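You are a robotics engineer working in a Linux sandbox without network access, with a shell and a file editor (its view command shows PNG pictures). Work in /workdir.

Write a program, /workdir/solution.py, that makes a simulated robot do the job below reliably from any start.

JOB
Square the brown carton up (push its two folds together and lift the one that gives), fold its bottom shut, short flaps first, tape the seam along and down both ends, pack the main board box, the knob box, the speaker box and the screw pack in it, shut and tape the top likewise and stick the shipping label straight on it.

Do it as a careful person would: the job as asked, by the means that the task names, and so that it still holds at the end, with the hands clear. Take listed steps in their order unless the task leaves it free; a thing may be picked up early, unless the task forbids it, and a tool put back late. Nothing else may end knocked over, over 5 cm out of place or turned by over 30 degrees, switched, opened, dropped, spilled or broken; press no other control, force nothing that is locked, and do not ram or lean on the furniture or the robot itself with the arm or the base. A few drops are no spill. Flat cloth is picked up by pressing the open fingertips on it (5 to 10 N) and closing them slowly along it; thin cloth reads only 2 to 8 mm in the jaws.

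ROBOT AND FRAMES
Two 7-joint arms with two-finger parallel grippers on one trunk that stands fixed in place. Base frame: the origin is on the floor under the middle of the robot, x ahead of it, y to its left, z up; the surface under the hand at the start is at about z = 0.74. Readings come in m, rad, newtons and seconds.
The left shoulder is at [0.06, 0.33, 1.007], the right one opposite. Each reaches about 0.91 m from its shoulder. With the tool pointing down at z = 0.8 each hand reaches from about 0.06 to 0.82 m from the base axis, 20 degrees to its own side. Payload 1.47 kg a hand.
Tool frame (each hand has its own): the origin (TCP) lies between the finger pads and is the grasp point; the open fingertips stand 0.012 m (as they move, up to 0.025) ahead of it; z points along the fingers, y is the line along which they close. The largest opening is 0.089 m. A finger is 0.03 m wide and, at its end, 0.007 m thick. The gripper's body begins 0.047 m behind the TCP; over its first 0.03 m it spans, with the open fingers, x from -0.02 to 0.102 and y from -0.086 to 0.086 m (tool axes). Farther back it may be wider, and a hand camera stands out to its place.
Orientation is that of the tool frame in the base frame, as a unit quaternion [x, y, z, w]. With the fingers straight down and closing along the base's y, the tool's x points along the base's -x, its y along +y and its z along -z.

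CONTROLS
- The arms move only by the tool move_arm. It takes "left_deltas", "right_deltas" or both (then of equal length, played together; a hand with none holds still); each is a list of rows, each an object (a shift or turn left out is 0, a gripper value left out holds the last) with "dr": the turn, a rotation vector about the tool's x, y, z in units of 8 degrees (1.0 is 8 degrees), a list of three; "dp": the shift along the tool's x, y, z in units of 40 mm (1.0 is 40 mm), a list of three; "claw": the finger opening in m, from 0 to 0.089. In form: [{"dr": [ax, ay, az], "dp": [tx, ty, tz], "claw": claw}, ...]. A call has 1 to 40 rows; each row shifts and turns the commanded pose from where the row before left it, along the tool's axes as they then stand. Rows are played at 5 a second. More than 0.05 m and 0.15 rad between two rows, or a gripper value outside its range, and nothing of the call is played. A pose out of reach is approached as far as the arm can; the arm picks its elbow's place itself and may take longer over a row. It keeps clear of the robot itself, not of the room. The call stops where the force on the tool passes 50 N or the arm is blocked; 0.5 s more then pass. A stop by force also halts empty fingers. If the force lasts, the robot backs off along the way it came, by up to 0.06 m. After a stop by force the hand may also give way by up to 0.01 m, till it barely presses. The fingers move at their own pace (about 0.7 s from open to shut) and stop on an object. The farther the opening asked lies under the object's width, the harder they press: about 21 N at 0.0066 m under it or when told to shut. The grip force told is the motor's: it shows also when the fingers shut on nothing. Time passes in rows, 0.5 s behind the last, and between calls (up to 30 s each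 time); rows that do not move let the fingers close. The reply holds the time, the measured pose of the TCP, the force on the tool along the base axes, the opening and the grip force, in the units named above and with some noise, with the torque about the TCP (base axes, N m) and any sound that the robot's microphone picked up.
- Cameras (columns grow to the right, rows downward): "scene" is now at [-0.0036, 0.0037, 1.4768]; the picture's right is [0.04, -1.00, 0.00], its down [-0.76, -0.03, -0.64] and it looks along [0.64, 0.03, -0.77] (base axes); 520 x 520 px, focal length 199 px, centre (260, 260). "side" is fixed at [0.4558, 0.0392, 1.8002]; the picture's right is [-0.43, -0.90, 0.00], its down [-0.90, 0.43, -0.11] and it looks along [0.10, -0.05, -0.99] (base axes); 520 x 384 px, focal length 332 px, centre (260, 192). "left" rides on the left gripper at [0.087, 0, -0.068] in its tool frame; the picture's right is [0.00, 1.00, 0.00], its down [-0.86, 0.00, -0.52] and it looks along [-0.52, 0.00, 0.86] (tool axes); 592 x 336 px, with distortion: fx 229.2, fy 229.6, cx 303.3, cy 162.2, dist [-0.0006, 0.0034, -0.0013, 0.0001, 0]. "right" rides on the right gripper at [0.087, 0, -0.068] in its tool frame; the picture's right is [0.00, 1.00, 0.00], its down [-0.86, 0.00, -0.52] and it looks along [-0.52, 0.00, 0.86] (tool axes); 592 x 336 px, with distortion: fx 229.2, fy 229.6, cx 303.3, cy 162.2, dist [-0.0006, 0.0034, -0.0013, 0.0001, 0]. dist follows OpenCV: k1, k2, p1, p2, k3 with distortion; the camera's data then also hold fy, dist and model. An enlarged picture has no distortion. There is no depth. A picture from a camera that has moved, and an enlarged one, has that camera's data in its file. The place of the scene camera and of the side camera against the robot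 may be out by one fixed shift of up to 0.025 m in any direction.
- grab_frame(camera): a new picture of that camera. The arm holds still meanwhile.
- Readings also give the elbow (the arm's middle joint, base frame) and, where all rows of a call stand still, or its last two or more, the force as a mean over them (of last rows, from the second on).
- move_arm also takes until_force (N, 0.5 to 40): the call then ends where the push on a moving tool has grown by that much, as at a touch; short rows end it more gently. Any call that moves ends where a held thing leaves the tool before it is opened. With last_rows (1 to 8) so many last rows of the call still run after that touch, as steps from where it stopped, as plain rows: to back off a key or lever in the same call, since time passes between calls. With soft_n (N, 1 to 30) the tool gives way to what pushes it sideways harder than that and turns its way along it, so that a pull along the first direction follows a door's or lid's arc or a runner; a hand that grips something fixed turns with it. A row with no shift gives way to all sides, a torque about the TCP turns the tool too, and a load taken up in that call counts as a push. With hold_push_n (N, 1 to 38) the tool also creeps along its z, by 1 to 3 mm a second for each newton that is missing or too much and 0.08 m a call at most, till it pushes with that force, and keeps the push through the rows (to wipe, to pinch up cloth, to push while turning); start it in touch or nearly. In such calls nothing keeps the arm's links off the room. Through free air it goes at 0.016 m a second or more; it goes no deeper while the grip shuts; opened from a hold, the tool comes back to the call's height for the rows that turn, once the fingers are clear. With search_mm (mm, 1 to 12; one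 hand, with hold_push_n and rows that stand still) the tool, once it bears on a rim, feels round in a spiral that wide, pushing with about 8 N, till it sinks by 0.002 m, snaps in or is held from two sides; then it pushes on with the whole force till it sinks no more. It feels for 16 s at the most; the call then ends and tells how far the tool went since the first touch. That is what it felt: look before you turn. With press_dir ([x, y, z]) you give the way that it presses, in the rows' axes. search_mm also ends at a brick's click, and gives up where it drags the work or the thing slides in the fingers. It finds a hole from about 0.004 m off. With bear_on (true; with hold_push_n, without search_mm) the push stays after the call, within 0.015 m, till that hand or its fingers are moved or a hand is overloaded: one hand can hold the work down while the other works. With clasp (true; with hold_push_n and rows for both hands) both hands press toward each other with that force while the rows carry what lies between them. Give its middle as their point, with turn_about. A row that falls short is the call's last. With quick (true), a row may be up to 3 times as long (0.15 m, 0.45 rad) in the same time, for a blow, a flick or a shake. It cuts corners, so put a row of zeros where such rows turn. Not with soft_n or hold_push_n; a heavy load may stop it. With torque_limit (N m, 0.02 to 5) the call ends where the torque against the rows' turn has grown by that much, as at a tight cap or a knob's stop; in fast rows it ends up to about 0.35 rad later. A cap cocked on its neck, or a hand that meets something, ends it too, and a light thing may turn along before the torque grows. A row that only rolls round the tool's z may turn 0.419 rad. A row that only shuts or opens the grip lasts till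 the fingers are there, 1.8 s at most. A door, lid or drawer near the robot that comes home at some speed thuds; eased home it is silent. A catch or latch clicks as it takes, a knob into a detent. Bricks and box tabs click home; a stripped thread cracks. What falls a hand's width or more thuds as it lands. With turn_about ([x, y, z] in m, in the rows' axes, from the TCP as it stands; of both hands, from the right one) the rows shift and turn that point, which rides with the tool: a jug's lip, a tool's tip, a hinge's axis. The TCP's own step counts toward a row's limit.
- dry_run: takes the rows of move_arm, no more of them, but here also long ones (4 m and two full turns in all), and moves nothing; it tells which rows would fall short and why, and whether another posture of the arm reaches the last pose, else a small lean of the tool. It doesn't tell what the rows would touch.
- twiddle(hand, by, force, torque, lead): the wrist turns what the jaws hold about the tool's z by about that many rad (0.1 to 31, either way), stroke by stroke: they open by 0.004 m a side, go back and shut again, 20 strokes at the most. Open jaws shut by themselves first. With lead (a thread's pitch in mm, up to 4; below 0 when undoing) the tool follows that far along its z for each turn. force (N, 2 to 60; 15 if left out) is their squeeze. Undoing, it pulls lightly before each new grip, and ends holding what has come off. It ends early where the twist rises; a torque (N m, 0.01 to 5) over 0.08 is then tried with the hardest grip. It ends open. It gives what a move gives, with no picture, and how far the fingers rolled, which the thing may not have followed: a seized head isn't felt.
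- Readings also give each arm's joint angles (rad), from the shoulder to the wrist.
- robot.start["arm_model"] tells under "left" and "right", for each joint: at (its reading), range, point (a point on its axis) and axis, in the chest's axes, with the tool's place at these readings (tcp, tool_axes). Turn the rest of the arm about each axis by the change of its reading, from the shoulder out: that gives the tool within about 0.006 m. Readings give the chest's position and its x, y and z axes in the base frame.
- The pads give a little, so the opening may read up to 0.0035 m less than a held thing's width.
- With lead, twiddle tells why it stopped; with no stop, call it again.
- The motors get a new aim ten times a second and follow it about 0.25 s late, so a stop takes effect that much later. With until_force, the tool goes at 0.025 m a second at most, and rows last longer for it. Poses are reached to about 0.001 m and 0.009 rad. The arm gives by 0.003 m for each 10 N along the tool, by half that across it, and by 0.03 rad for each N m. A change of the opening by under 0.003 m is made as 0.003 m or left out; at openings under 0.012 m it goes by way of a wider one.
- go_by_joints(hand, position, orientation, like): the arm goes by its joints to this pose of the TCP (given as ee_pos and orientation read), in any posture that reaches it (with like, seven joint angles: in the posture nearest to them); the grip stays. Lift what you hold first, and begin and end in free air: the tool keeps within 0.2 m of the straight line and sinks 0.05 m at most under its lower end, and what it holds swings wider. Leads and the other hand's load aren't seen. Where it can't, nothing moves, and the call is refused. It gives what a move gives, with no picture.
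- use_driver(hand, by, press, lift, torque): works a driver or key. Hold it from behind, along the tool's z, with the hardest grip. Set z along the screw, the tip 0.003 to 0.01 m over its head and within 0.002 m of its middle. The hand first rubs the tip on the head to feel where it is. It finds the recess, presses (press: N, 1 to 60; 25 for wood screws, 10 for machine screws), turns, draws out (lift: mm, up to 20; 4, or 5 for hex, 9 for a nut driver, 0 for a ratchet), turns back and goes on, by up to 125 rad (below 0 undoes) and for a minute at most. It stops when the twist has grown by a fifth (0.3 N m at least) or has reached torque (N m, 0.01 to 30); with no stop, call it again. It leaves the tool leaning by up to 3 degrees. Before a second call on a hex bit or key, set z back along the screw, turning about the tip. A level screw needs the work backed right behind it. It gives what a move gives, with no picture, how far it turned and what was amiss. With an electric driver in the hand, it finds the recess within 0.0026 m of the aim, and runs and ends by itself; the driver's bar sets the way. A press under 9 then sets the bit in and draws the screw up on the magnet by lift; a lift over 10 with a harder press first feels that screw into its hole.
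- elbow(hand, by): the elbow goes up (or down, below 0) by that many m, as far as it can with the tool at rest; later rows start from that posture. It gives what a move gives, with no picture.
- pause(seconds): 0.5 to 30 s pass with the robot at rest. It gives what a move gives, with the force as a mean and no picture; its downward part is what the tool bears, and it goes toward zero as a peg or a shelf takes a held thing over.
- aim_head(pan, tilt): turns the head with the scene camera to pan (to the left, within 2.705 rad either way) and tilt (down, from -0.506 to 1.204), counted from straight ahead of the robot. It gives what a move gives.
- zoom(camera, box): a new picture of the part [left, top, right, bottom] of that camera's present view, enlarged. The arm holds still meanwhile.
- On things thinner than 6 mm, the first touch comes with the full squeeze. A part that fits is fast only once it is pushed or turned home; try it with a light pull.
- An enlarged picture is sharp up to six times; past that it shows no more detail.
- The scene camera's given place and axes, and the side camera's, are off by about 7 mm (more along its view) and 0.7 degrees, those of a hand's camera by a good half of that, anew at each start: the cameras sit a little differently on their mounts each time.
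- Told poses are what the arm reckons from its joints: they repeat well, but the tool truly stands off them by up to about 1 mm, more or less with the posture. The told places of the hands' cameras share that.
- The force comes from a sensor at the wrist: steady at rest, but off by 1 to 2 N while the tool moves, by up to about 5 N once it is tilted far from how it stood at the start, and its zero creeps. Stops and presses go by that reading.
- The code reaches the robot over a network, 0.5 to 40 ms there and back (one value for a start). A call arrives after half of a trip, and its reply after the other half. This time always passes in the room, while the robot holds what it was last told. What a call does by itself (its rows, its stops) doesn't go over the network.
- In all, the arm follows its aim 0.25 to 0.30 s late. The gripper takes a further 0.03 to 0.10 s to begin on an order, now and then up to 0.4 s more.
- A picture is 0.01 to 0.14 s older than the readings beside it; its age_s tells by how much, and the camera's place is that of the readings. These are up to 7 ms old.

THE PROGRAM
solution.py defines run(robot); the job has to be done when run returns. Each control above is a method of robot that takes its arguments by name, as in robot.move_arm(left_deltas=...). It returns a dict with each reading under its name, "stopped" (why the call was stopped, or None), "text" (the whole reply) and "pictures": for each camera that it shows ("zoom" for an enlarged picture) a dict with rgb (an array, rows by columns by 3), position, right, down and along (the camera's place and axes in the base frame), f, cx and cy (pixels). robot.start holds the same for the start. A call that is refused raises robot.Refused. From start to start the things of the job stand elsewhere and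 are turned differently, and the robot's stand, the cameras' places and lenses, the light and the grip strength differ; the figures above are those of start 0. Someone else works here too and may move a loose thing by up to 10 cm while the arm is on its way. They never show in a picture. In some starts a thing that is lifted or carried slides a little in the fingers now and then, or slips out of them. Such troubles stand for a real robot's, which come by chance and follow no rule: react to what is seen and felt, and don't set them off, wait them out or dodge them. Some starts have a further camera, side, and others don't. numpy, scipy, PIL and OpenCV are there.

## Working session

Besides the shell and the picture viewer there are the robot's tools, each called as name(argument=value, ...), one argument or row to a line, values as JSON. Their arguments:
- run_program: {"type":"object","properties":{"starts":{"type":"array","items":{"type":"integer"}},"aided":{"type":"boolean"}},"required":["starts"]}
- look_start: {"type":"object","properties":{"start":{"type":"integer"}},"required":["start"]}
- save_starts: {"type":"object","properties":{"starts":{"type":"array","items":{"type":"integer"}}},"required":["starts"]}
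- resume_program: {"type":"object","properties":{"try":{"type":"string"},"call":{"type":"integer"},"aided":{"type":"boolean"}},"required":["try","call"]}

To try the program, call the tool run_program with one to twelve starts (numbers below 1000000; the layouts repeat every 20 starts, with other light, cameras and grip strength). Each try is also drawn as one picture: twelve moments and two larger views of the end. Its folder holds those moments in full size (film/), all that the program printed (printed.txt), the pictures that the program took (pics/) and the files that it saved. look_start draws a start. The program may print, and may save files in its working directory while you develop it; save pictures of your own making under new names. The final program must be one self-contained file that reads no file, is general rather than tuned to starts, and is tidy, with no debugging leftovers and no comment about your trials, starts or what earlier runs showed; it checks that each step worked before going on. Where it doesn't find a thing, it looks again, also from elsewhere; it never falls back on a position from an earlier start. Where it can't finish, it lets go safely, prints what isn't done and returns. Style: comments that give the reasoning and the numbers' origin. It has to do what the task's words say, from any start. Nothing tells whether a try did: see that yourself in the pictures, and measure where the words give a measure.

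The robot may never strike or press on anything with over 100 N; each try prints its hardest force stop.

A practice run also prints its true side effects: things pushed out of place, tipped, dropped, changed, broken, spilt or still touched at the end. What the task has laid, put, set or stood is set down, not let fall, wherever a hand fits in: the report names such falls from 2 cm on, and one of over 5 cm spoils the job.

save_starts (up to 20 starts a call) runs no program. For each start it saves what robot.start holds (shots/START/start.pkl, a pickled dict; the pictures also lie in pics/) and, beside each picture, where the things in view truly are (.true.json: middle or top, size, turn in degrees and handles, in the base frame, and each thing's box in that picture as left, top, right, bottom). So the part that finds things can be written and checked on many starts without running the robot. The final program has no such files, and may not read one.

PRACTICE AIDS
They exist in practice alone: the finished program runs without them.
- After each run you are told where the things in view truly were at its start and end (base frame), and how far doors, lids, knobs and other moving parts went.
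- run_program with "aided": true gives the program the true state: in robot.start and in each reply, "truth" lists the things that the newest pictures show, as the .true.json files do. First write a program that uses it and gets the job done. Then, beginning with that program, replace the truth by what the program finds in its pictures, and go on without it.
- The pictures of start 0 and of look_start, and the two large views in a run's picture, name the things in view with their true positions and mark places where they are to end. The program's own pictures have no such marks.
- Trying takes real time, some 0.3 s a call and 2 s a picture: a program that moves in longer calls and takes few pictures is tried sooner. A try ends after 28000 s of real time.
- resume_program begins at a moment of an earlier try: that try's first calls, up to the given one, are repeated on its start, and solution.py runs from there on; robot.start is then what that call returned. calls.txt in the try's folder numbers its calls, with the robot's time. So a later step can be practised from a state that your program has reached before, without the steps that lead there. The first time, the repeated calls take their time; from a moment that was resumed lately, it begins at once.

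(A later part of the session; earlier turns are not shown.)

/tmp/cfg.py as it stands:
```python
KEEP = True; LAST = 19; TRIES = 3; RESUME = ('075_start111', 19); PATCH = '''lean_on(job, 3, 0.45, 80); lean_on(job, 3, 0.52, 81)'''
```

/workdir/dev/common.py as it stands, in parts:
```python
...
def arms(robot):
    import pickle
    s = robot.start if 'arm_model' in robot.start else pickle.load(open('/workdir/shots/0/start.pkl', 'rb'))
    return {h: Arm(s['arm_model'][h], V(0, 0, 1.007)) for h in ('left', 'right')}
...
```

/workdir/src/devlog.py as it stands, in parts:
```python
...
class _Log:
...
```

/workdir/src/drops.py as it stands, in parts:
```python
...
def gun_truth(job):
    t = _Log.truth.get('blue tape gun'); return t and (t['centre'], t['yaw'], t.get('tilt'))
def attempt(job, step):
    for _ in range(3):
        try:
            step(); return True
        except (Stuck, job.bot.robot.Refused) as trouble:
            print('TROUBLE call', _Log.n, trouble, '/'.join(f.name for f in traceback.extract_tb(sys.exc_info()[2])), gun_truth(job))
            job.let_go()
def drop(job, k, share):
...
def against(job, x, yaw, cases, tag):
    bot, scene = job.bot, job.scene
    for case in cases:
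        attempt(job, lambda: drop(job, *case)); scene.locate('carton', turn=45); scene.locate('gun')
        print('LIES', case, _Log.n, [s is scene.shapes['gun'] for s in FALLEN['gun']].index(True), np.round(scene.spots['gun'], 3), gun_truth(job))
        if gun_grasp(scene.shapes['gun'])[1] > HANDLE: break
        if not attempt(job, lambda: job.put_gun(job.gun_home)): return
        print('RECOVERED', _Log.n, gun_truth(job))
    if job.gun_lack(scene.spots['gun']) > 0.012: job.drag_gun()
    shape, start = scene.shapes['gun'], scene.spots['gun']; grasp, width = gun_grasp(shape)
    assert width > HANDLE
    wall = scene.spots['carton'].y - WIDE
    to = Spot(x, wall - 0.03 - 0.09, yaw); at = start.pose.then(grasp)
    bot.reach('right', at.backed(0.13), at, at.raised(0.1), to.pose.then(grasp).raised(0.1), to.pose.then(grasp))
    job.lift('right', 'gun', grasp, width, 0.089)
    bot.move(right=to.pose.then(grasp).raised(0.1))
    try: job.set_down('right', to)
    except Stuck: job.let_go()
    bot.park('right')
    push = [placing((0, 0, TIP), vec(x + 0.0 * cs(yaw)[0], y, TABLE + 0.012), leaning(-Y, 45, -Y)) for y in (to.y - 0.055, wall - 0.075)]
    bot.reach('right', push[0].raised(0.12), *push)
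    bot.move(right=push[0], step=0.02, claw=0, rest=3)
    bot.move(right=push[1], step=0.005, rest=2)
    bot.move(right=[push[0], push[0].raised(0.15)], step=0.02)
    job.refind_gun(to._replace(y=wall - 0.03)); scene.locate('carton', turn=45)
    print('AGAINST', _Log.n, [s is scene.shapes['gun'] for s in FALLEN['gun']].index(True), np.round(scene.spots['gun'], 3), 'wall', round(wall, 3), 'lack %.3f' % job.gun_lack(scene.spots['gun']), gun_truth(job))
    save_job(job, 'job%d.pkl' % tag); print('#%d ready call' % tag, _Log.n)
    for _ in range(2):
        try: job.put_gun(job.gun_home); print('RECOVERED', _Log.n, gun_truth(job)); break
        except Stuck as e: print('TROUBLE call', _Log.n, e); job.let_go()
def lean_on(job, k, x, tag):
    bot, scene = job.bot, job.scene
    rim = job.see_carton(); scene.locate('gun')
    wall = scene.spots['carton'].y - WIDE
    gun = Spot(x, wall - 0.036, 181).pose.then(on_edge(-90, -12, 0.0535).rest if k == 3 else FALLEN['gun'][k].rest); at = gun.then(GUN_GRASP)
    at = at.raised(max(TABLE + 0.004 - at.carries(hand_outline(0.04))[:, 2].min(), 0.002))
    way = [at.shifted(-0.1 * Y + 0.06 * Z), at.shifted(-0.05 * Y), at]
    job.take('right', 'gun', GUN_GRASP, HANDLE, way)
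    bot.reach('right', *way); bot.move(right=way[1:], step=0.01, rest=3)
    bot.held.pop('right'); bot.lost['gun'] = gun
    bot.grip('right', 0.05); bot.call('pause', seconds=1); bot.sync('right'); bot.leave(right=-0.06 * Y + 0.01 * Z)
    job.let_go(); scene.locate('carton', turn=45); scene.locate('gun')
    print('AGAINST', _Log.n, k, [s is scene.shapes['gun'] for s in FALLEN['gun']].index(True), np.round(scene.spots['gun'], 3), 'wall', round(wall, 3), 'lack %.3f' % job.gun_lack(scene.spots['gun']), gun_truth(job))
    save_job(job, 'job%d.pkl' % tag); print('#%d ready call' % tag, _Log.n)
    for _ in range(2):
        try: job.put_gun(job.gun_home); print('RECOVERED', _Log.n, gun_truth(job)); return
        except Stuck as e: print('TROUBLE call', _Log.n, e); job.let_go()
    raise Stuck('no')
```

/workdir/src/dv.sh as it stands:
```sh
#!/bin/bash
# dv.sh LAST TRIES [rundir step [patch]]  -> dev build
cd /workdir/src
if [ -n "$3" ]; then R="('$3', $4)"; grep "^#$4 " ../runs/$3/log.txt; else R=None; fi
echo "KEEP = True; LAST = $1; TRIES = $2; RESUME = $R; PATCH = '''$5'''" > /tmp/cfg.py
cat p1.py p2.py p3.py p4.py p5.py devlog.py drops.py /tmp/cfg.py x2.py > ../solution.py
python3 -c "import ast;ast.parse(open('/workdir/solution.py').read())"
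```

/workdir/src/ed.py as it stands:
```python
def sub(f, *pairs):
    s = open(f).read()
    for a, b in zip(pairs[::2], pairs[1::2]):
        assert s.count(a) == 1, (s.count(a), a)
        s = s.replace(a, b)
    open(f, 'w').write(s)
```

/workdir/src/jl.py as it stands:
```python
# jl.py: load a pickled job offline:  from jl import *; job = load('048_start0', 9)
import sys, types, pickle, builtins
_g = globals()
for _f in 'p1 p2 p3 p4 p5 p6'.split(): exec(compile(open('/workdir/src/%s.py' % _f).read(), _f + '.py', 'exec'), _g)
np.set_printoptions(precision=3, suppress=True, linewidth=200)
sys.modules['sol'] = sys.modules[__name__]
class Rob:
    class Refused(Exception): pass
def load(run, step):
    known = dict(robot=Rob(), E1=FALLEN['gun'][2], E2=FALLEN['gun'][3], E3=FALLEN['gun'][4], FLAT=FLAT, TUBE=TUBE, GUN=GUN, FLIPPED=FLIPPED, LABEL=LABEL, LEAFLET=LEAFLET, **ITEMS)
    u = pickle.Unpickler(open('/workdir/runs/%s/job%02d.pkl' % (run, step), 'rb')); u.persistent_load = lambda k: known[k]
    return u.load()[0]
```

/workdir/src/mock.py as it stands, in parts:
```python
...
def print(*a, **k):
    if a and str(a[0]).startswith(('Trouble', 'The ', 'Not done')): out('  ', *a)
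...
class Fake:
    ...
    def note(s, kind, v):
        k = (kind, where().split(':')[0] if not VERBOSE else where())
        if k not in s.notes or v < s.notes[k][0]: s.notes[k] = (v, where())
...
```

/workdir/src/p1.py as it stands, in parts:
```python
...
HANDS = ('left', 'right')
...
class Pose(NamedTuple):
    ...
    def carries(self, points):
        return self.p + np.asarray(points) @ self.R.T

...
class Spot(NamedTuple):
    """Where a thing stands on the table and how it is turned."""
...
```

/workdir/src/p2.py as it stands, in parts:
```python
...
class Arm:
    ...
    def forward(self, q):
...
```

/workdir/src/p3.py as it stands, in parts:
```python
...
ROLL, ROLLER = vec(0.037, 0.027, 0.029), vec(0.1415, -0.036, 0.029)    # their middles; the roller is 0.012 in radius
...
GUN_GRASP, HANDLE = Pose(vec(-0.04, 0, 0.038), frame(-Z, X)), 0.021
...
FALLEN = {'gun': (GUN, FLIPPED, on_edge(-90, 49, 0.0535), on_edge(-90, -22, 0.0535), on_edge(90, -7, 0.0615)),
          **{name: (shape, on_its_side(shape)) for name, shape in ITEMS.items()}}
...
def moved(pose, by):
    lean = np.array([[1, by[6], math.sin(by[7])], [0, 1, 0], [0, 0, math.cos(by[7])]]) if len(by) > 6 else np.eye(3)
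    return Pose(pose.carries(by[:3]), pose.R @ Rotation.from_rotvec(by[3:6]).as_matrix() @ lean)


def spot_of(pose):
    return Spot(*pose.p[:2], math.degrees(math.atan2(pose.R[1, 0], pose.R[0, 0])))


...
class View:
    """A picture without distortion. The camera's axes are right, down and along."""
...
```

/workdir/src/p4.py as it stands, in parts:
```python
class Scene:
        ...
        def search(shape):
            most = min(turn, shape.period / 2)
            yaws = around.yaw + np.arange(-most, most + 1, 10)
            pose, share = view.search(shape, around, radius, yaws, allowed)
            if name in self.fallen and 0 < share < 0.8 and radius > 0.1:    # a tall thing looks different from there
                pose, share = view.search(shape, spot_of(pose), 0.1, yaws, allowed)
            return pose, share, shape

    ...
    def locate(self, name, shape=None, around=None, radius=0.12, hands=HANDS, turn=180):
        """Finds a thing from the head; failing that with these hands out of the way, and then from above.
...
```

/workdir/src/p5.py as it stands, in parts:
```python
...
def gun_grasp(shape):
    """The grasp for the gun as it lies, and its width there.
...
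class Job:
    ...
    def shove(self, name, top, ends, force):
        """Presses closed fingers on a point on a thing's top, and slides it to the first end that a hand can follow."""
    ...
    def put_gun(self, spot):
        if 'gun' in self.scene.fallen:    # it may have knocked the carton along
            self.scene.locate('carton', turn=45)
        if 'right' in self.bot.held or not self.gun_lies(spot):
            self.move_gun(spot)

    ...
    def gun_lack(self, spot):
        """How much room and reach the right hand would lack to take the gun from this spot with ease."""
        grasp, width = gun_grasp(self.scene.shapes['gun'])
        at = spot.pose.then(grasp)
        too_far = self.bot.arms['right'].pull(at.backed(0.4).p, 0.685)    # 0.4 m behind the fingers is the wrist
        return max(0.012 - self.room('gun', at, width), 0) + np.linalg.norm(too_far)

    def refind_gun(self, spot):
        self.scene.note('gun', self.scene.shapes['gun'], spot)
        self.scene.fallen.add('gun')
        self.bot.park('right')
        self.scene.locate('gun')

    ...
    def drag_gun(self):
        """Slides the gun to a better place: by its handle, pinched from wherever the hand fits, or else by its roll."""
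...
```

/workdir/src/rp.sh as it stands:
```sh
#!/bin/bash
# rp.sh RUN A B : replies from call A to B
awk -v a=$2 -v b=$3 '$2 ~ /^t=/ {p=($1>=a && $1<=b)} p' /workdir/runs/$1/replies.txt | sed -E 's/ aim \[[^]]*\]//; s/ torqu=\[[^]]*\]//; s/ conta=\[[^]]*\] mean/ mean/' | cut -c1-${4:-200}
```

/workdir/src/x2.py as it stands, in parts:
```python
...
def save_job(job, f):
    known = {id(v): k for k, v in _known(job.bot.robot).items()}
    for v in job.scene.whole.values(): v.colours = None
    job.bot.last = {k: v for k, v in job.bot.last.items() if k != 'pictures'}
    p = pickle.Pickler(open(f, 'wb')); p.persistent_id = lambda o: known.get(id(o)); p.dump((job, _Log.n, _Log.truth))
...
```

resume_program(
  try="075_start111",
  call=442,
  aided=true,
)

```text
start 111: the program ran to its end; ended at 1328 s after 162 calls; force stops 0; side effects: none; picture: runs/080_start111/film.png
truly, at the start (base frame, m): brown carton middle [0.467, -0.184, 0.742], turned -81.0 degrees; main board box middle [0.401, 0.021, 0.753], turned -3.0 degrees; brown carton inside top [0.426, -0.19, 0.833], turned -81.0 degrees; knob box middle [0.482, 0.156, 0.754], turned -1.0 degrees; speaker box middle [0.378, 0.182, 0.755], turned -172.0 degrees; screw pack middle [0.698, -0.109, 0.756], turned 134.0 degrees; shipping label middle [0.587, 0.092, 0.815], turned -59.0 degrees; label feeder middle [0.609, 0.106, 0.777], turned -59.0 degrees; brown carton left bottom flap middle [0.375, -0.173, 0.749], turned to 0.0 degrees (shut 90.0, open 0.0); brown carton front bottom flap middle [0.375, -0.198, 0.742], turned to 0.0 degrees (shut 90.0, open 0.0); brown carton left wall middle [0.464, -0.159, 0.749], turned to 2.0 degrees (shut 90.0, open 0.0); brown carton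 back bottom flap middle [0.402, -0.376, 0.752], turned to 0.0 degrees (shut 90.0, open 0.0); brown carton back wall middle [0.495, -0.361, 0.752], turned to 178.0 degrees (shut 90.0, open 0.0); brown carton left top flap middle [0.552, -0.145, 0.749], turned to 0.0 degrees (shut 90.0, open 0.0); brown carton front top flap middle [0.56, -0.169, 0.742], turned to 0.0 degrees (shut 90.0, open 0.0); brown carton back top flap middle [0.588, -0.347, 0.752], turned to 0.0 degrees (shut 90.0, open 0.0)
truly, at the end (base frame, m): brown carton middle [0.502, -0.296, 0.79], turned -179.0 degrees; main board box middle [0.555, -0.266, 0.76], turned -88.0 degrees; shipping label middle [0.587, 0.092, 0.815], turned -59.0 degrees; brown carton front top flap middle [0.502, -0.26, 0.866], turned to 51.7 degrees (shut 90.0, open 0.0); brown carton right top flap middle [0.429, -0.205, 0.836], turned to 88.1 degrees (shut 90.0, open 0.0); brown carton right wall middle [0.383, -0.205, 0.79], turned to 89.2 degrees (shut 90.0, open 0.0); brown carton back top flap middle [0.499, -0.149, 0.866], turned to 52.7 degrees (shut 90.0, open 0.0); brown carton left top flap middle [0.571, -0.204, 0.836], turned to 88.1 degrees (shut 90.0, open 0.0); blue tape gun middle [0.621, -0.573, 0.769], turned 16.0 degrees; brown carton front bottom flap middle [0.502, -0.251, 0.742], turned to 90.0 degrees (shut 90.0, open 0.0)
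truly, parts that move: brown carton left bottom flap turns from 90 (shut) to 0 (open) degrees: 0 at the start, 0 to 89.7 on the way, 89.7 at the end; brown carton front bottom flap turns from 90 (shut) to 0 (open) degrees: 0 at the start, 0 to 90 on the way, 90 at the end; brown carton left wall turns from 90 (shut) to 0 (open) degrees: 2 at the start, 2 to 89.2 on the way, 89.2 at the end; brown carton back bottom flap turns from 90 (shut) to 0 (open) degrees: 0 at the start, 0 to 0 on the way, 0 at the end; brown carton back wall turns from 90 (shut) to 0 (open) degrees: 178 at the start, 90.8 to 178 on the way, 90.8 at the end; brown carton left top flap turns from 90 (shut) to 0 (open) degrees: 0 at the start, 0 to 88.1 on the way, 88.1 at the end; brown carton front top flap turns from 90 (shut) to 0 (open) degrees: 0 at the start, 0 to 51.7 on the way, 51.7 at the end; brown carton back top flap turns from 90 (shut) to 0 (open) degrees: 0 at the start, 0 to 52.8 on the way, 52.7 at the end
```

```bash
cd /workdir; grep -v "   held\|   joints" runs/080_start111/log.txt | cut -c1-150 | tail -48
```

```text
  look 443 carton scene [  0.497  -0.204 180.64 ] 0.93 err -5.5 92.5 -0.4 ([0.503, -0.297, 0.79], -179.0, 90) btf=52.8 bw=90.8 fbf=90.0 ftf=51.7 lbf=8
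  look 444 gun scene [ 0.627 -0.589 15.315] 0.97 err -2.0 -1.3 0.3 
  look 449 gun right [ 0.628 -0.586 15.187] 0.86 err -1.5 1.1 0.2 
   REFUSED 454 go_by_joints it found no way there; nothing moved
   REFUSED 455 go_by_joints it found no way there; nothing moved
  look 473 carton scene [  0.498  -0.204 180.428] 0.93 err -4.4 92.0 -0.6 ([0.502, -0.296, 0.79], -179.0, 90) btf=52.7 fbf=90.0 ftf=51.7 ltf=88.1 rtf=
  look 474 gun scene [   0.507   -0.382 -198.785] 0.58 err -39.2 -7.2 0.2 
  look 480 gun right [  0.505  -0.379 160.828] 0.57 err -41.6 -4.3 -0.2 
  look 480 gun right [  0.505  -0.379 160.828] 0.57 err -41.6 -4.3 -0.2 
AGAINST 481 3 3 [  0.505  -0.379 160.828] wall -0.298 lack 0.005 ([0.541, -0.391, 0.789], 161.0, 90)
#80 ready call 481
  look 482 gun scene [  0.508  -0.382 161.156] 0.70 err -38.6 -6.8 0.2 
  look 494 gun scene [  0.636  -0.569 153.786] 0.52 err -0.9 -0.6 -0.2 
  look 498 gun right [  0.636  -0.567 153.666] 0.50 err -0.3 1.4 -0.3 
  look 504 gun right [  0.636  -0.568 153.579] 0.85 err -0.4 0.7 -0.4 
  look 516 gun scene [ 0.625 -0.591 15.723] 0.97 err -1.8 -1.5 -0.3 
RECOVERED 516 ([0.622, -0.573, 0.769], 16.0, 0)
  look 517 carton scene [  0.498  -0.204 180.441] 0.92 err -4.5 92.0 -0.6 ([0.502, -0.296, 0.79], -179.0, 90) btf=52.7 fbf=90.0 ftf=51.7 ltf=88.1 rtf=
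  look 518 gun scene [ 0.625 -0.591 15.722] 0.97 err -1.9 -1.6 -0.3 
  look 523 gun right [ 0.625 -0.589 15.558] 0.88 err -1.5 0.6 -0.4 
   !! call 539 go_by_joints ['stopped (right hand): the held thing left the tool; the commanded pose is now the measured one']
   !! call 542 move_arm ['right hand out of reach, approached as far as the arm can: row 1 (row 1: the arm is stretched; short by 0.015 m and 0.0 rad)
  look 545 carton scene [  0.498  -0.204 180.422] 0.93 err -4.5 92.0 -0.6 ([0.502, -0.296, 0.79], -179.0, 90) btf=52.7 fbf=90.0 ftf=51.7 ltf=88.1 rtf=
  look 546 gun scene [   0.622   -0.428 -178.064] 0.56 err -32.4 -15.9 -2.1 
  look 552 gun right [   0.618   -0.432 -175.849] 0.58 err -36.3 -19.9 0.2 
  look 552 gun right [   0.618   -0.432 -175.849] 0.58 err -36.3 -19.9 0.2 
AGAINST 553 3 3 [   0.618   -0.432 -175.849] wall -0.297 lack 0.040 ([0.656, -0.429, 0.789], -176.0, 90)
#81 ready call 553
  look 554 gun scene [   0.622   -0.429 -177.474] 0.68 err -32.9 -17.4 -1.5 
drag [   0.622   -0.429 -177.474] [   0.562   -0.533 -147.474] 0.0 Pose(p=array([-0.1047,  0.    ,  0.0503]), R=array([[-1., -0.,  0.],
       [ 0.,  1.,  0.],
       [ 0.,  0., -1.]]))
  look 563 gun scene [   0.558   -0.534 -149.115] 0.74 err -22.4 -32.5 -2.1 
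  look 569 gun right [   0.56    -0.535 -146.988] 0.49 err -20.6 -33.7 0.0 
  look 569 gun right [   0.56    -0.535 -146.988] 0.49 err -20.6 -33.7 0.0 
  look 582 gun scene [   0.603   -0.555 -142.762] 0.82 err -0.4 0.3 -0.8 
  look 586 gun right [   0.604   -0.553 -142.365] 0.56 err 0.0 2.8 -0.4 
  look 592 gun right [   0.603   -0.554 -142.583] 0.90 err -0.3 2.0 -0.6 
  look 604 gun scene [ 0.624 -0.59  15.832] 0.97 err -1.5 -1.0 -0.2 
RECOVERED 604 ([0.621, -0.573, 0.769], 16.0, 0)
END call 604 t=1328 cpu=134 ([0.502, -0.296, 0.79], -179.0, 90) btf=52.7 fbf=90.0 ftf=51.7 ltf=88.1 rtf=88.1 rw=89.2
```

```bash
cd /workdir/src; python3 - <<'E'
import ed
ed.sub('drops.py',"def lean_on(job, k, x, tag):","def lean_on(job, k, x, tag, force=None):",
"""    save_job(job, 'job%d.pkl' % tag); print('#%d ready call' % tag, _Log.n)
    for _ in range(2):
        try: job.put_gun(job.gun_home); print('RECOVERED', _Log.n, gun_truth(job)); return
""","""    save_job(job, 'job%d.pkl' % tag); print('#%d ready call' % tag, _Log.n)
    for by in force or ():
        shape, spot = scene.shapes['gun'], scene.spots['gun']
        top = np.append(shape.rest.carries(ROLL)[:2], shape.bulk[0][:, 2].max())
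        job.refind_gun(job.shove('gun', top, [spot._replace(x=spot.x + by[0], y=spot.y + by[1])], 10))
        print('SHOVED', _Log.n, by, [s is scene.shapes['gun'] for s in FALLEN['gun']].index(True), np.round(scene.spots['gun'], 3), gun_truth(job))
    for _ in range(2):
        try: job.put_gun(job.gun_home); print('RECOVERED', _Log.n, gun_truth(job)); return
""")
E
./dv.sh 19 3 075_start111 19 'lean_on(job, 3, 0.45, 80, [(0, -0.06), (0.06, -0.06)])'
cat > e4.py <<'E'
from jl import *
import json
from PIL import Image
job = load('075_start111', 19); bot, sc = job.bot, job.scene
def pic(n):
    d = json.load(open('/workdir/runs/071_start111/pics/%d_zoom.json' % n)); d['rgb'] = np.array(Image.open('/workdir/runs/071_start111/pics/%d_zoom.png' % n).convert('RGB')); return d
d = pic(568); print([k for k in d])
E
python3 e4.py
```

```text
#19 tape the top: call 442 t=927 cpu=115
['position', 'right', 'down', 'along', 'f', 'cx', 'cy', 'age_s', 'rgb']
```

resume_program(
  try="075_start111",
  call=442,
  aided=true,
)

```text
start 111: the program ran to its end; ended at 1334 s after 166 calls; force stops 0; side effects: none; picture: runs/081_start111/film.png
truly, at the start (base frame, m): brown carton middle [0.467, -0.184, 0.742], turned -81.0 degrees; main board box middle [0.401, 0.021, 0.753], turned -3.0 degrees; brown carton inside top [0.426, -0.19, 0.833], turned -81.0 degrees; knob box middle [0.482, 0.156, 0.754], turned -1.0 degrees; speaker box middle [0.378, 0.182, 0.755], turned -172.0 degrees; screw pack middle [0.698, -0.109, 0.756], turned 134.0 degrees; shipping label middle [0.587, 0.092, 0.815], turned -59.0 degrees; label feeder middle [0.609, 0.106, 0.777], turned -59.0 degrees; brown carton left bottom flap middle [0.375, -0.173, 0.749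], turned to 0.0 degrees (shut 90.0, open 0.0); brown carton front bottom flap middle [0.375, -0.198, 0.742], turned to 0.0 degrees (shut 90.0, open 0.0); brown carton left wall middle [0.464, -0.159, 0.749], turned to 2.0 degrees (shut 90.0, open 0.0); brown carton back bottom flap middle [0.402, -0.376, 0.752], turned to 0.0 degrees (shut 90.0, open 0.0); brown carton back wall middle [0.495, -0.361, 0.752], turned to 178.0 degrees (shut 90.0, open 0.0); brown carton left top flap middle [0.552, -0.145, 0.749], turned to 0.0 degrees (shut 90.0, open 0.0); brown carton front top flap middle [0.56, -0.169, 0.742], turned to 0.0 degrees (shut 90.0, open 0.0); brown carton back top flap middle [0.588, -0.347, 0.752], turned to 0.0 degrees (shut 90.0, open 0.0)
truly, at the end (base frame, m): brown carton middle [0.499, -0.281, 0.79], turned 179.0 degrees; main board box middle [0.553, -0.254, 0.76], turned -91.0 degrees; shipping label middle [0.587, 0.092, 0.815], turned -59.0 degrees; brown carton front top flap middle [0.5, -0.245, 0.866], turned to 51.6 degrees (shut 90.0, open 0.0); brown carton right top flap middle [0.429, -0.187, 0.836], turned to 88.1 degrees (shut 90.0, open 0.0); brown carton right wall middle [0.383, -0.186, 0.79], turned to 89.2 degrees (shut 90.0, open 0.0); brown carton back top flap middle [0.5, -0.133, 0.866], turned to 52.6 degrees (shut 90.0, open 0.0); brown carton left top flap middle [0.571, -0.191, 0.836], turned to 88.1 degrees (shut 90.0, open 0.0); blue tape gun middle [0.622, -0.572, 0.769], turned 16.0 degrees
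truly, parts that move: brown carton left bottom flap turns from 90 (shut) to 0 (open) degrees: 0 at the start, 0 to 89.7 on the way, 89.7 at the end; brown carton front bottom flap turns from 90 (shut) to 0 (open) degrees: 0 at the start, 0 to 90 on the way, 90 at the end; brown carton left wall turns from 90 (shut) to 0 (open) degrees: 2 at the start, 2 to 89.2 on the way, 89.2 at the end; brown carton back bottom flap turns from 90 (shut) to 0 (open) degrees: 0 at the start, 0 to 90 on the way, 90 at the end; brown carton back wall turns from 90 (shut) to 0 (open) degrees: 178 at the start, 90.8 to 178 on the way, 90.8 at the end; brown carton left top flap turns from 90 (shut) to 0 (open) degrees: 0 at the start, 0 to 88.1 on the way, 88.1 at the end; brown carton front top flap turns from 90 (shut) to 0 (open) degrees: 0 at the start, 0 to 51.7 on the way, 51.6 at the end; brown carton back top flap turns from 90 (shut) to 0 (open) degrees: 0 at the start, 0 to 52.8 on the way, 52.6 at the end
```

```bash
cd /workdir; grep -v "   held\|   joints" runs/081_start111/log.txt | cut -c1-150 | tail -48; grep -n "shove" runs/081_start111/replies.txt | cut -c1-120 | head -20
```

```text
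  look 443 carton scene [  0.497  -0.204 180.64 ] 0.93 err -5.5 92.5 -0.4 ([0.503, -0.297, 0.79], -179.0, 90) btf=52.8 bw=90.8 fbf=90.0 ftf=51.7 lbf=8
  look 444 gun scene [ 0.627 -0.589 15.311] 0.97 err -2.0 -1.3 0.3 
  look 449 gun right [ 0.628 -0.587 15.168] 0.86 err -1.6 0.8 0.2 
   REFUSED 454 go_by_joints it found no way there; nothing moved
   REFUSED 455 go_by_joints it found no way there; nothing moved
   !! call 470 go_by_joints ['stopped (right hand): the held thing left the tool; the commanded pose is now the measured one']
  look 476 carton scene [  0.497  -0.188 178.567] 0.86 err -1.8 92.6 -0.4 ([0.499, -0.281, 0.79], 179.0, 90) btf=52.6 ftf=51.6 ltf=88.1 rtf=88.1 rw=89
  look 477 gun scene NONE 0.35  
  look 478 gun scene [   0.499   -0.306 -175.481] 0.33 err -0.9 0.1 -0.5 
  look 482 gun right [   0.5     -0.305 -175.405] 0.50 err -0.0 1.2 -0.4 
AGAINST 483 3 0 [   0.5     -0.305 -175.405] wall -0.298 lack 0.062 ([0.501, -0.323, 0.769], -175.0, 0)
#80 ready call 483
shove gun right [ 0.   -0.06  0.  ] 20 0
  look 490 gun scene [   0.495   -0.345 -170.265] 0.54 err -1.0 1.2 -0.3 
  look 494 gun right [   0.496   -0.344 -170.192] 0.50 err -0.2 2.1 -0.2 
SHOVED 495 (0, -0.06) 0 [   0.496   -0.344 -170.192] ([0.499, -0.363, 0.769], -170.0, 0)
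shove gun right [ 0.06 -0.06  0.  ] 0 0
  look 502 gun scene [   0.556   -0.403 -170.027] 0.84 err -0.7 0.2 -0.0 
  look 506 gun right [   0.557   -0.402 -169.828] 0.52 err -0.5 1.5 0.2 
SHOVED 507 (0.06, -0.06) 0 [   0.557   -0.402 -169.828] ([0.56, -0.42, 0.769], -170.0, 0)
  look 508 gun scene [   0.556   -0.403 -170.029] 0.97 err -0.8 0.1 -0.0 
  look 513 gun right [   0.557   -0.402 -169.994] 0.88 err -0.3 0.9 0.0 
   REFUSED 518 go_by_joints it found no way there; nothing moved
   REFUSED 519 go_by_joints it found no way there; nothing moved
   REFUSED 520 go_by_joints it found no way there; nothing moved
   REFUSED 521 go_by_joints it found no way there; nothing moved
   REFUSED 522 go_by_joints it found no way there; nothing moved
   REFUSED 523 go_by_joints it found no way there; nothing moved
   REFUSED 524 go_by_joints it found no way there; nothing moved
   REFUSED 525 go_by_joints it found no way there; nothing moved
TROUBLE call 527 the gun slipped out of the fingers
  look 535 carton scene [  0.497  -0.188 178.55 ] 0.95 err -1.9 92.7 -0.5 ([0.499, -0.281, 0.79], 179.0, 90) btf=52.6 ftf=51.6 ltf=88.1 rtf=88.1 rw=89
  look 536 gun scene [ 0.658 -0.683 -4.182] 0.98  
  look 542 gun right [ 0.665 -0.681 -3.931] 0.53 err 41.3 16.6 1.1 
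  look 542 gun right [ 0.665 -0.681 -3.931] 0.53 err 41.3 16.6 1.1 
  look 555 gun scene [  0.633  -0.574 -28.308] 0.57  
  look 559 gun right [  0.632  -0.571 -28.088] 0.43 err 16.4 33.8 0.9 
  look 565 gun right [  0.632  -0.571 -27.97 ] 0.91 err 15.8 34.3 1.0 
  look 580 gun right [ 0.625 -0.584 16.486] 0.89 err -12.6 36.3 1.5 
  look 608 gun scene [ 0.625 -0.589 15.782] 0.97 err -1.6 -0.7 -0.2 
RECOVERED 608 ([0.622, -0.572, 0.769], 16.0, 0)
END call 608 t=1334 cpu=133 ([0.499, -0.281, 0.79], 179.0, 90) btf=52.6 ftf=51.6 ltf=88.1 rtf=88.1 rw=89.2
68:484 t=1024.9 shove/reach/transit/move {} 
70:485 t=1026.8 <module>/lean_on/shove/move {} 
72:486 t=1028.6 lean_on/shove/touch {'until_force': 3} stopped in row 6 (right hand): the force on the tool changed by a
74:487 t=1033.2 <module>/lean_on/shove/press {'hold_push_n': 10, 'bear_on': True} 
76:488 t=1034.5 lean_on/shove/leave/move {} 
89:496 t=1061.7 shove/reach/transit/move {} 
91:497 t=1063.6 <module>/lean_on/shove/move {} 
93:498 t=1065.6 lean_on/shove/touch {'until_force': 3} stopped in row 8 (right hand): the force on the tool changed by a
95:499 t=1071.0 <module>/lean_on/shove/press {'hold_push_n': 10, 'bear_on': True} 
97:500 t=1072.3 lean_on/shove/leave/move {} 
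```

```bash
cd /workdir; src/rp.sh 081_start111 514 529 230 | grep -v REFUSED | cut -c1-230; grep -A14 "look 513" runs/081_start111/log.txt | grep -v REFUSED | cut -c1-140; sed -n '/def strain/,/def park/p' src/p2.py
```

```text
514 t=1106.2 move_gun/take/lift/move {} 
    right ee_po=[0.5962, -0.3947, 0.8225] mean =[-0.34, -0.2, 0.13] gripp=0.0329 joint=[1.941, -1.264, -1.628, 1.833, -1.283, 1.438, -2.71] g=0.0
515 t=1109.2 take/lift/touch {'until_force': 6} 
    right ee_po=[0.5963, -0.3947, 0.7777] conta=[-0.2, -0.4, 0.3] gripp=0.0329 joint=[1.951, -1.326, -1.696, 1.845, -1.361, 1.386, -2.695] g=0.1
516 t=1110.5 move_gun/take/lift/grip {} 
    right ee_po=[0.5963, -0.3946, 0.7778] mean =[-0.27, -0.67, 0.6] gripp=0.0218 joint=[1.951, -1.325, -1.696, 1.847, -1.363, 1.386, -2.695] g=27.8
517 t=1112.6 move_gun/take/lift/move {} 
    right ee_po=[0.5962, -0.3959, 0.8778] conta=[-0.3, -0.2, -4.1] gripp=0.0218 joint=[1.93, -1.199, -1.539, 1.798, -1.203, 1.511, -2.733] g=28.0
526 t=1119.3 put_gun/move_gun/set_down/reach/transit {'hand': 'right'} 
    right ee_po=[0.3602, -0.4803, 1.0994] conta=[0.4, -0.6, -4.5] gripp=0.0218 joint=[-0.232, -0.475, -0.162, 2.103, -0.089, 1.518, -0.642] g=27.8
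528 t=1122.1 let_go/give_way/leave/move {} 
    left ee_po=[0.3602, 0.4801, 1.0998] mean =[0.75, -1.41, -0.02] gripp=0.0081 joint=[-0.031, -0.504, -0.316, 2.107, -0.15, 1.522, -0.3] g=0.0
529 t=1123.4 <module>/lean_on/let_go/grip {} 
    right ee_po=[0.5875, -0.599, 1.0167] mean =[-0.45, -0.41, 0.17] gripp=0.0081 joint=[-0.284, 0.415, -0.257, 1.367, 0.124, 1.37, -0.815] g=0.1
  look 513 gun right [   0.557   -0.402 -169.994] 0.88 err -0.3 0.9 0.0 
    held 517 gun [-0.2 17.6 29.5] tilt 0 0 yaw 0
    held 526 gun [ 0.  17.3 29.4] tilt 1 1 yaw 0
   joints 526 right [-0.2 -0.5 -0.2  2.1 -0.1  1.5 -0.7] t=1119
TROUBLE call 527 the gun slipped out of the fingers
  look 535 carton scene [  0.497  -0.188 178.55 ] 0.95 err -1.9 92.7 -0.5 ([0.499, -0.281, 0.79], 179.0, 90) btf=52.6 ftf=51.6 ltf=88.1 rtf=
  look 536 gun scene [ 0.658 -0.683 -4.182] 0.98  
    def strain(self, q, path, solids, other):
        """Tracks path as the controller does and scores the worst moment: under 1 is easy, over 4 will fail."""
        worst = np.zeros(len(q))
        for pose in path:
            for _ in range(3):
                q, error, JJt = self.step(q, pose)
            links = self.links(q)
            agility = np.sqrt(np.maximum(np.linalg.eigvalsh(JJt)[:, 0], 0))
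            shortfalls = (
                (10, 0.35 - np.minimum(q - self.low, self.high - q).min(1)),                  # joint limits
                (40, 0.06 - agility),                                                         # singular postures
                (300, error - 0.002),                                                         # reach
                (30, 0.2 - np.linalg.norm(links[..., :2], axis=2).min(1)),                    # the trunk
                (50, 0.095 - self.shoulder_room(q)),                                          # the shoulder
                (30, 0.98 - links[:, 2:5, 2].min(1)),                                         # a hanging elbow
                (60, (BERTH - clearance(links[:, :-2], solids)).max(1)),                      # the room
                (30, 0.2 - np.linalg.norm(links[:, :, None] - other, axis=3).min((1, 2), initial=1)),    # the other arm
                (1.5, 1.3 - links[:, 3, 2]), (2, 0.33 - links[:, 3, 1] * self.side))          # elbow high and outside
            worst = np.maximum(worst, sum(weight * np.maximum(lack, 0) for weight, lack in shortfalls))
        return worst


# Here the hands hide nothing on the table from the head, and every joint is near its middle.
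PARK = {'left': Pose(vec(0.36, 0.48, 1.1), frame(-Z, X)), 'right': Pose(vec(0.36, -0.48, 1.1), frame(-Z, X))}


class Hold(NamedTuple):
    """What a hand holds. The grasp is the tool's pose in the thing's frame."""
    name: str
    grasp: Pose
    width: float
    corners: np.ndarray
    park: Pose = None    # where the hand waits with it, if not in the usual place


class Bot:
    """Moves the hands by poses in the base frame."""

    def __init__(self, robot):
        self.robot, self.last = robot, robot.start
        chest = Pose(vec(*self.last['chest position']), np.array(self.last['chest axes'], float).T)
        self.arms = {h: Arm(self.last['arm_model'][h], chest) for h in HANDS}
        self.solids = {}    # for each thing, the boxes that it fills
        self.held = {}      # by hand
        self.lost = {}      # for a thing that has slipped out, its pose at that moment
        self.heard = ''
        self.right_of_way = False    # the other arm will have made way by the time a path gets to it
        # Rows are relative to the commanded pose, which a pressing hand is not at, so it is kept here.
        self.aim = {h: self.pose(h) for h in HANDS}

    def pose(self, hand):
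        return Pose(vec(*self.last[hand + '_ee_pos']), Rotation.from_quat(self.last[hand + '_orientation']).as_matrix())

    def force(self, hand):
        return vec(*self.last.get(hand + '_mean force', self.last[hand + '_contact_force']))

    def opening(self, hand):
        return self.last[hand + '_gripper_width']

    def joints(self, hand):
        return np.array([self.last[hand + '_joint angles']], float)

    def sync(self, *hands):
        for hand in hands:
            self.aim[hand] = self.pose(hand)

    def call(self, control, **arguments):
        reply = getattr(self.robot, control)(**arguments)
        self.heard += ' '.join(re.findall(r'heard:.*', reply['text']))
        if 'left_ee_pos' in reply:
            self.last = reply
        for hand, hold in list(self.held.items()):    # the pads give 3.5 mm, so jaws that are far narrower are empty
            if self.opening(hand) < max(hold.width - 0.006, hold.width / 3):
                self.lost[self.held.pop(hand).name] = self.pose(hand).then(hold.grasp.inverse())
                raise Stuck('the %s slipped out of the fingers' % hold.name)
        return reply

    def play(self, paths, claw=None, **options):
        """Plays up to 40 poses a hand in one call, as rows in units of 40 mm and 8 degrees.
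        Returns why it ended early, or None."""
        deltas = {}
        for hand, path in paths.items():
            opening = claw.get(hand) if isinstance(claw, dict) else claw
            deltas[hand + '_deltas'] = [
                {'dp': (a.R.T @ (b.p - a.p) / 0.04).tolist(),
                 'dr': (Rotation.from_matrix(a.R.T @ b.R).as_rotvec() / math.radians(8)).tolist(),
                 **({} if opening is None else {'claw': float(opening)})}
                for a, b in zip([self.aim[hand]] + path, path)]
            self.aim[hand] = path[-1]
        reply = self.call('move_arm', **deltas, **options)
        why = reply['stopped'] or next((t for t in reply['text'].split('\n') if 'out of reach' in t), None)
        if why or 'hold_push_n' in options:
            self.sync(*paths)
        return why

    def rows(self, goals, step, turn):
        """Fills in the way from the present aims through the goals, in step for both hands."""
        paths = {h: [self.aim[h]] for h in goals}
        for poses in zip(*goals.values()):
            n = max(rows_between(paths[h][-1], pose, step, turn) for h, pose in zip(goals, poses))
            for hand, pose in zip(goals, poses):
                paths[hand] += line(paths[hand][-1], pose, n)
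        return {h: path[1:] for h, path in paths.items()}

    def move(self, step=0.045, turn=0.14, rest=0, claw=None, **goals):
        """Moves left, right or both through a pose or a list of poses; rest adds still rows.
        A row takes 0.2 s, so step sets the speed. The defaults are just under what a row may do."""
        paths = self.rows({h: [g] if isinstance(g, Pose) else g for h, g in goals.items()}, step, turn)
        paths = {h: path + path[-1:] * rest for h, path in paths.items()}
        stops = 0
        while any(paths.values()):
            why = self.play({h: path[:40] for h, path in paths.items()}, claw)
            if not why:
                paths = {h: path[40:] for h, path in paths.items()}
                continue
            # Fingers that come off a thing they only pressed on end the call as a lost load does; the move goes on.
            stops += 1
            if 'left the tool' not in why or stops > 3:
                raise Stuck('a move ended early: ' + why)
            row = re.search(r'row (\d+)', self.last['text'])
            paths = self.rows({h: path[int(row.group(1)) - 1 if row else 0:] for h, path in paths.items()}, 0.045, 0.14)

    def grip(self, hand, opening):
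        self.play({hand: [self.aim[hand]] * 3}, opening)
        return self.opening(hand)

    def touch(self, hand, goal, force):
        """Moves slowly toward goal; tells whether something stopped the hand."""
        path = self.rows({hand: [goal]}, 0.004, 0.05)[hand]
        return any(self.play({hand: path[i:i + 40]}, until_force=force) for i in range(0, len(path), 40))

    def press(self, hand, force, slide=0 * X):
        """Presses straight down, slides along if told to, and keeps pressing while the other hand works."""
        start = self.aim[hand]
        self.play({hand: [start] * 8 + line(start, start.shifted(slide), int(np.linalg.norm(slide) / 0.005))},
                  hold_push_n=force, bear_on=True, press_dir=(start.R.T @ -Z).tolist())

    def leave(self, **shifts):
        """Backs off from what the hands touch; once they are free, they are where they are aimed."""
        self.move(**{h: self.aim[h].shifted(by) for h, by in shifts.items()}, step=0.03)
        self.sync(*shifts)

    def give_way(self, hand, by):
        """Backs off as far as the arm reaches."""
        with suppress(Stuck):
            self.leave(**{hand: by})
        self.sync(hand)

    def obstacles(self, *but):
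        return [solid for name, solids in self.solids.items() if name not in but for solid in solids]

    def outline(self, hand):
        hold, own = self.held.get(hand), hand_outline(self.opening(hand))
        return np.vstack([own, hold.grasp.inverse().carries(hold.corners)]) if hold else own

    def other_arm(self, hand):
        other = HANDS[hand == 'left']
        return self.arms[other].links(self.joints(other))[0]

    def strain(self, hand, postures, path):
        other = np.empty((0, 3)) if self.right_of_way else self.other_arm(hand)
        return self.arms[hand].strain(postures, path, self.obstacles(), other)

    def is_clear(self, hand, poses):
        """Whether the hand passes everything by 2 cm, or at least by as much as at the way's ends."""
        other = HANDS[hand == 'left']
        points = np.array([pose.carries(self.outline(hand)) for pose in poses])
        theirs = self.pose(other).carries(self.outline(other))
        gaps = np.min([clearance(points, self.obstacles()).min(1),
                       np.linalg.norm(points[:, :, None] - theirs, axis=3).min((1, 2)) - 0.02,
                       np.linalg.norm(points[:, :, None] - self.other_arm(hand), axis=3).min((1, 2)) - 0.06], 0)
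        return gaps.min() > min(0.02, gaps[0] - 0.003, gaps[-1] - 0.003)

    def plan(self, hand, path):
        """The postures at the start of path, best first, with their strains."""
        starts = self.arms[hand].postures(path[0])
        if not len(starts):
            return starts, np.array([np.inf])
        strains = self.strain(hand, starts, subdivided(path))
        order = np.argsort(strains + 0.08 * abs(starts - self.joints(hand)).max(1))
        return starts[order], strains[order]

    def can_swing(self, hand, q):
        """Whether the even turn of all joints to posture q is clear. If it takes the tool 0.2 m off the straight line
        or 0.05 m under it, go_by_joints takes a way of its own, which is safe only on the spot where the hand parks."""
        arm, now = self.arms[hand], self.joints(hand)
        swing = now + (q - now) * np.linspace(0, 1, 25)[:, None]
        (p, R, _, _), links = arm.forward(swing), arm.links(swing)
        stray = np.linalg.norm(p[:, None] - np.linspace(p[0], p[-1], 25), axis=2).min(1).max()
        even = stray < 0.19 and p[:, 2].min() > p[[0, -1], 2].min() - 0.045
        return ((even or abs(p[[0, -1]] - PARK[hand].p).max() < 0.02) and self.is_clear(hand, list(map(Pose, p, R)))
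                and (clearance(links[:, :-2], self.obstacles()) > 0.75 * BERTH).all()
                and np.linalg.norm(links[:, :, None] - self.other_arm(hand), axis=3).min() > 0.14)

    def routes(self, hand, path, most, slack=0.3):
        """Ways to the start of path that leave the arm fit for the rest: None for straight, or a posture to swing to."""
        starts, strains = self.plan(hand, path)
        if strains[0] > most:
            return
        straight = subdivided([self.pose(hand), path[0]])
        strain = self.strain(hand, self.joints(hand), straight[1:] + subdivided(path))[0]
        if strain < np.clip(strains[0] + slack, 2.2 * (hand in self.held), 4) and self.is_clear(hand, straight):
            yield None
        distinct = {tuple(q // 0.15): q for q in starts[strains < strains[0] + slack + 0.3]}
        yield from islice((q for q in distinct.values() if self.can_swing(hand, q)), 8)

    def leads(self, hand, goal):
        """The poses by way of which a hand may come to goal: none, one above it, or its parking place."""
        leads = ([], [goal.raised(0.1)], [Pose(PARK[hand].p, goal.R), goal.raised(0.05)])
        return (lead for lead in leads if self.is_clear(hand, subdivided(lead + [goal])))

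    def is_easy(self, hand, path, most=2):
        """Whether the hand can get to the start of path from where it is, and follow it."""
        return self.plan(hand, path)[1].min() < most and any(
            True for lead in self.leads(hand, path[0]) for _ in self.routes(hand, lead + path, most))

    def transit(self, hand, path, most=3, slack=0.3):
        for q in self.routes(hand, path, most, slack):
            if q is None:
                self.move(**{hand: path[0]}, rest=1)
                self.sync(hand)    # a small error in the turn that the rows start from adds up over a long way
                return True
            with suppress(self.robot.Refused):
                reply = self.call('go_by_joints', hand=hand, position=path[0].p.tolist(), like=q.tolist(),
                                  orientation=Rotation.from_matrix(path[0].R).as_quat().tolist())
                self.sync(hand)
                if reply['stopped'] and 'left the tool' not in reply['stopped']:
                    raise Stuck('the %s arm was stopped: %s' % (hand, reply['stopped']))
                return True
        return False

    def reach(self, hand, *path):
        """Brings a free hand to the first pose, in a posture from which it can follow the others.
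        Where there is no direct way, it leaves and arrives higher up, or goes by its parking place."""
        self.sync(hand)
        now, goal, home, least = self.pose(hand), path[0], PARK[hand], self.plan(hand, list(path))[1][0]
        expect(least < np.inf, 'the %s hand does not reach that far' % hand)
        for via in (now, now.raised(0.1), Pose(home.p, now.R), home):
            for lead in self.leads(hand, goal) if via is now or self.transit(hand, [via]) else ():
                if self.transit(hand, [*lead, *path], max(least + 0.5, 2)):
                    if lead:
                        self.move(**{hand: lead[1:] + [goal]}, rest=1)
                        self.sync(hand)
                    return
        expect(self.transit(hand, list(path), 4, slack=1.5), 'the %s hand finds no clear way' % hand)

    def park(self, *hands):
```

```bash
cd /workdir/src; cat >> drops.py <<'E'
def edge_shove(job, cases):
    bot, scene = job.bot, job.scene
    for case in cases:
        attempt(job, lambda: drop(job, *case)); scene.locate('carton', turn=45); scene.locate('gun')
        print('LIES', case, _Log.n, [s is scene.shapes['gun'] for s in FALLEN['gun']].index(True), np.round(scene.spots['gun'], 3), gun_truth(job))
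        edge = gun_grasp(scene.shapes['gun'])[1] > HANDLE
        if edge:
            shape, spot = scene.shapes['gun'], scene.spots['gun']
            top = np.append(shape.rest.carries(ROLL)[:2], shape.bulk[0][:, 2].max())
            job.refind_gun(job.shove('gun', top, [spot._replace(x=spot.x - 0.03, y=spot.y - 0.06)], 10))
            print('SHOVED', _Log.n, [s is scene.shapes['gun'] for s in FALLEN['gun']].index(True), np.round(scene.spots['gun'], 3), gun_truth(job))
        if not attempt(job, lambda: job.put_gun(job.gun_home)): return
        print('RECOVERED', _Log.n, gun_truth(job))
        if edge: return
E
./dv.sh 19 3 075_start111 19 'edge_shove(job, [(1, .9), (1, .1), (1, .3)])'
cat > e4.py <<'E'
from jl import *
import json
from PIL import Image
job = load('075_start111', 19); bot, sc = job.bot, job.scene
def pic(n):
    d = json.load(open('/workdir/runs/071_start111/pics/%d_zoom.json' % n)); d['rgb'] = np.array(Image.open('/workdir/runs/071_start111/pics/%d_zoom.png' % n).convert('RGB')); return d
v = View(pic(568)); v.camera = moved(v.told, sc.mounts['right']); v.colours -= sc.tints['right']
fits = [(*v.search(sh, Spot(0.6, -0.33, 0), 0.2, np.arange(0, 360, 10)), sh) for sh in FALLEN['gun']]
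print([(np.round(spot_of(p), 3), round(s, 2)) for p, s, _ in fits])
p, s, sh = max(fits, key=lambda f: f[1]); sc.note('gun', sh, spot_of(p)); print(sc.spots['carton'], job.gun_lack(spot_of(p)))
class Done(Exception): pass
def reach(*a): raise Done()
bot.reach = reach
for h in HANDS:
    q = np.array([0, -0.5, -0.3, 2.1, -0.15, 1.52, -0.3]); pp, R, _, _ = bot.arms[h].forward(q[None]); bot.last[h + '_joint angles'] = q; bot.last[h + '_ee_pos'] = pp[0]; bot.last[h + '_orientation'] = Rotation.from_matrix(R[0]).as_quat()
try: job.drag_gun()
except Done: print('planned')
E
OMP_NUM_THREADS=1 python3 e4.py
```

```text
#19 tape the top: call 442 t=927 cpu=115
[(array([  0.425,  -0.315, 178.25 ]), np.float64(0.31)), (array([ 0.593, -0.319, -1.98 ]), np.float64(0.33)), (array([ 0.582, -0.33 ,  2.929]), np.float64(0.51)), (array([ 0.619, -0.33 , -4.016]), np.float64(0.94)), (array([ 0.606, -0.325, -2.578]), np.float64(0.65))]
Spot(x=np.float64(0.4965451577247068), y=np.float64(-0.20030808149073617), yaw=np.float64(180.79066548408548)) 0.05844816887402597
shove gun right [ 0.   -0.12  0.  ] 20 90
planned
```

resume_program(
  try="075_start111",
  call=442,
  aided=true,
)

```text
start 111: the program ran to its end; ended at 1129 s after 84 calls; force stops 0; side effects: none; picture: runs/082_start111/film.png
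truly, at the start (base frame, m): brown carton middle [0.467, -0.184, 0.742], turned -81.0 degrees; main board box middle [0.401, 0.021, 0.753], turned -3.0 degrees; brown carton inside top [0.426, -0.19, 0.833], turned -81.0 degrees; knob box middle [0.482, 0.156, 0.754], turned -1.0 degrees; speaker box middle [0.378, 0.182, 0.755], turned -172.0 degrees; screw pack middle [0.698, -0.109, 0.756], turned 134.0 degrees; shipping label middle [0.587, 0.092, 0.815], turned -59.0 degrees; label feeder middle [0.609, 0.106, 0.777], turned -59.0 degrees; brown carton left bottom flap middle [0.375, -0.173, 0.749], turned to 0.0 degrees (shut 90.0, open 0.0); brown carton front bottom flap middle [0.375, -0.198, 0.742], turned to 0.0 degrees (shut 90.0, open 0.0); brown carton left wall middle [0.464, -0.159, 0.749], turned to 2.0 degrees (shut 90.0, open 0.0); brown carton back bottom flap middle [0.402, -0.376, 0.752], turned to 0.0 degrees (shut 90.0, open 0.0); brown carton back wall middle [0.495, -0.361, 0.752], turned to 178.0 degrees (shut 90.0, open 0.0); brown carton left top flap middle [0.552, -0.145, 0.749], turned to 0.0 degrees (shut 90.0, open 0.0); brown carton front top flap middle [0.56, -0.169, 0.742], turned to 0.0 degrees (shut 90.0, open 0.0); brown carton back top flap middle [0.588, -0.347, 0.752], turned to 0.0 degrees (shut 90.0, open 0.0)
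truly, at the end (base frame, m): brown carton middle [0.503, -0.297, 0.79], turned -179.0 degrees; main board box middle [0.555, -0.267, 0.76], turned -88.0 degrees; shipping label middle [0.587, 0.092, 0.815], turned -59.0 degrees; brown carton front top flap middle [0.502, -0.261, 0.866], turned to 51.7 degrees (shut 90.0, open 0.0); brown carton right top flap middle [0.429, -0.205, 0.836], turned to 88.2 degrees (shut 90.0, open 0.0); brown carton right wall middle [0.383, -0.206, 0.79], turned to 89.2 degrees (shut 90.0, open 0.0); brown carton back top flap middle [0.498, -0.149, 0.866], turned to 52.8 degrees (shut 90.0, open 0.0); brown carton left top flap middle [0.571, -0.204, 0.836], turned to 88.1 degrees (shut 90.0, open 0.0); blue tape gun middle [0.623, -0.572, 0.769], turned 16.0 degrees; brown carton front bottom flap middle [0.502, -0.251, 0.742], turned to 90.0 degrees (shut 90.0, open 0.0)
truly, parts that move: brown carton left bottom flap turns from 90 (shut) to 0 (open) degrees: 0 at the start, 0 to 89.7 on the way, 89.7 at the end; brown carton front bottom flap turns from 90 (shut) to 0 (open) degrees: 0 at the start, 0 to 90 on the way, 90 at the end; brown carton left wall turns from 90 (shut) to 0 (open) degrees: 2 at the start, 2 to 89.2 on the way, 89.2 at the end; brown carton back bottom flap turns from 90 (shut) to 0 (open) degrees: 0 at the start, 0 to 0 on the way, 0 at the end; brown carton back wall turns from 90 (shut) to 0 (open) degrees: 178 at the start, 90.8 to 178 on the way, 90.8 at the end; brown carton left top flap turns from 90 (shut) to 0 (open) degrees: 0 at the start, 0 to 88.1 on the way, 88.1 at the end; brown carton front top flap turns from 90 (shut) to 0 (open) degrees: 0 at the start, 0 to 51.7 on the way, 51.7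 at the end; brown carton back top flap turns from 90 (shut) to 0 (open) degrees: 0 at the start, 0 to 52.8 on the way, 52.8 at the end
```

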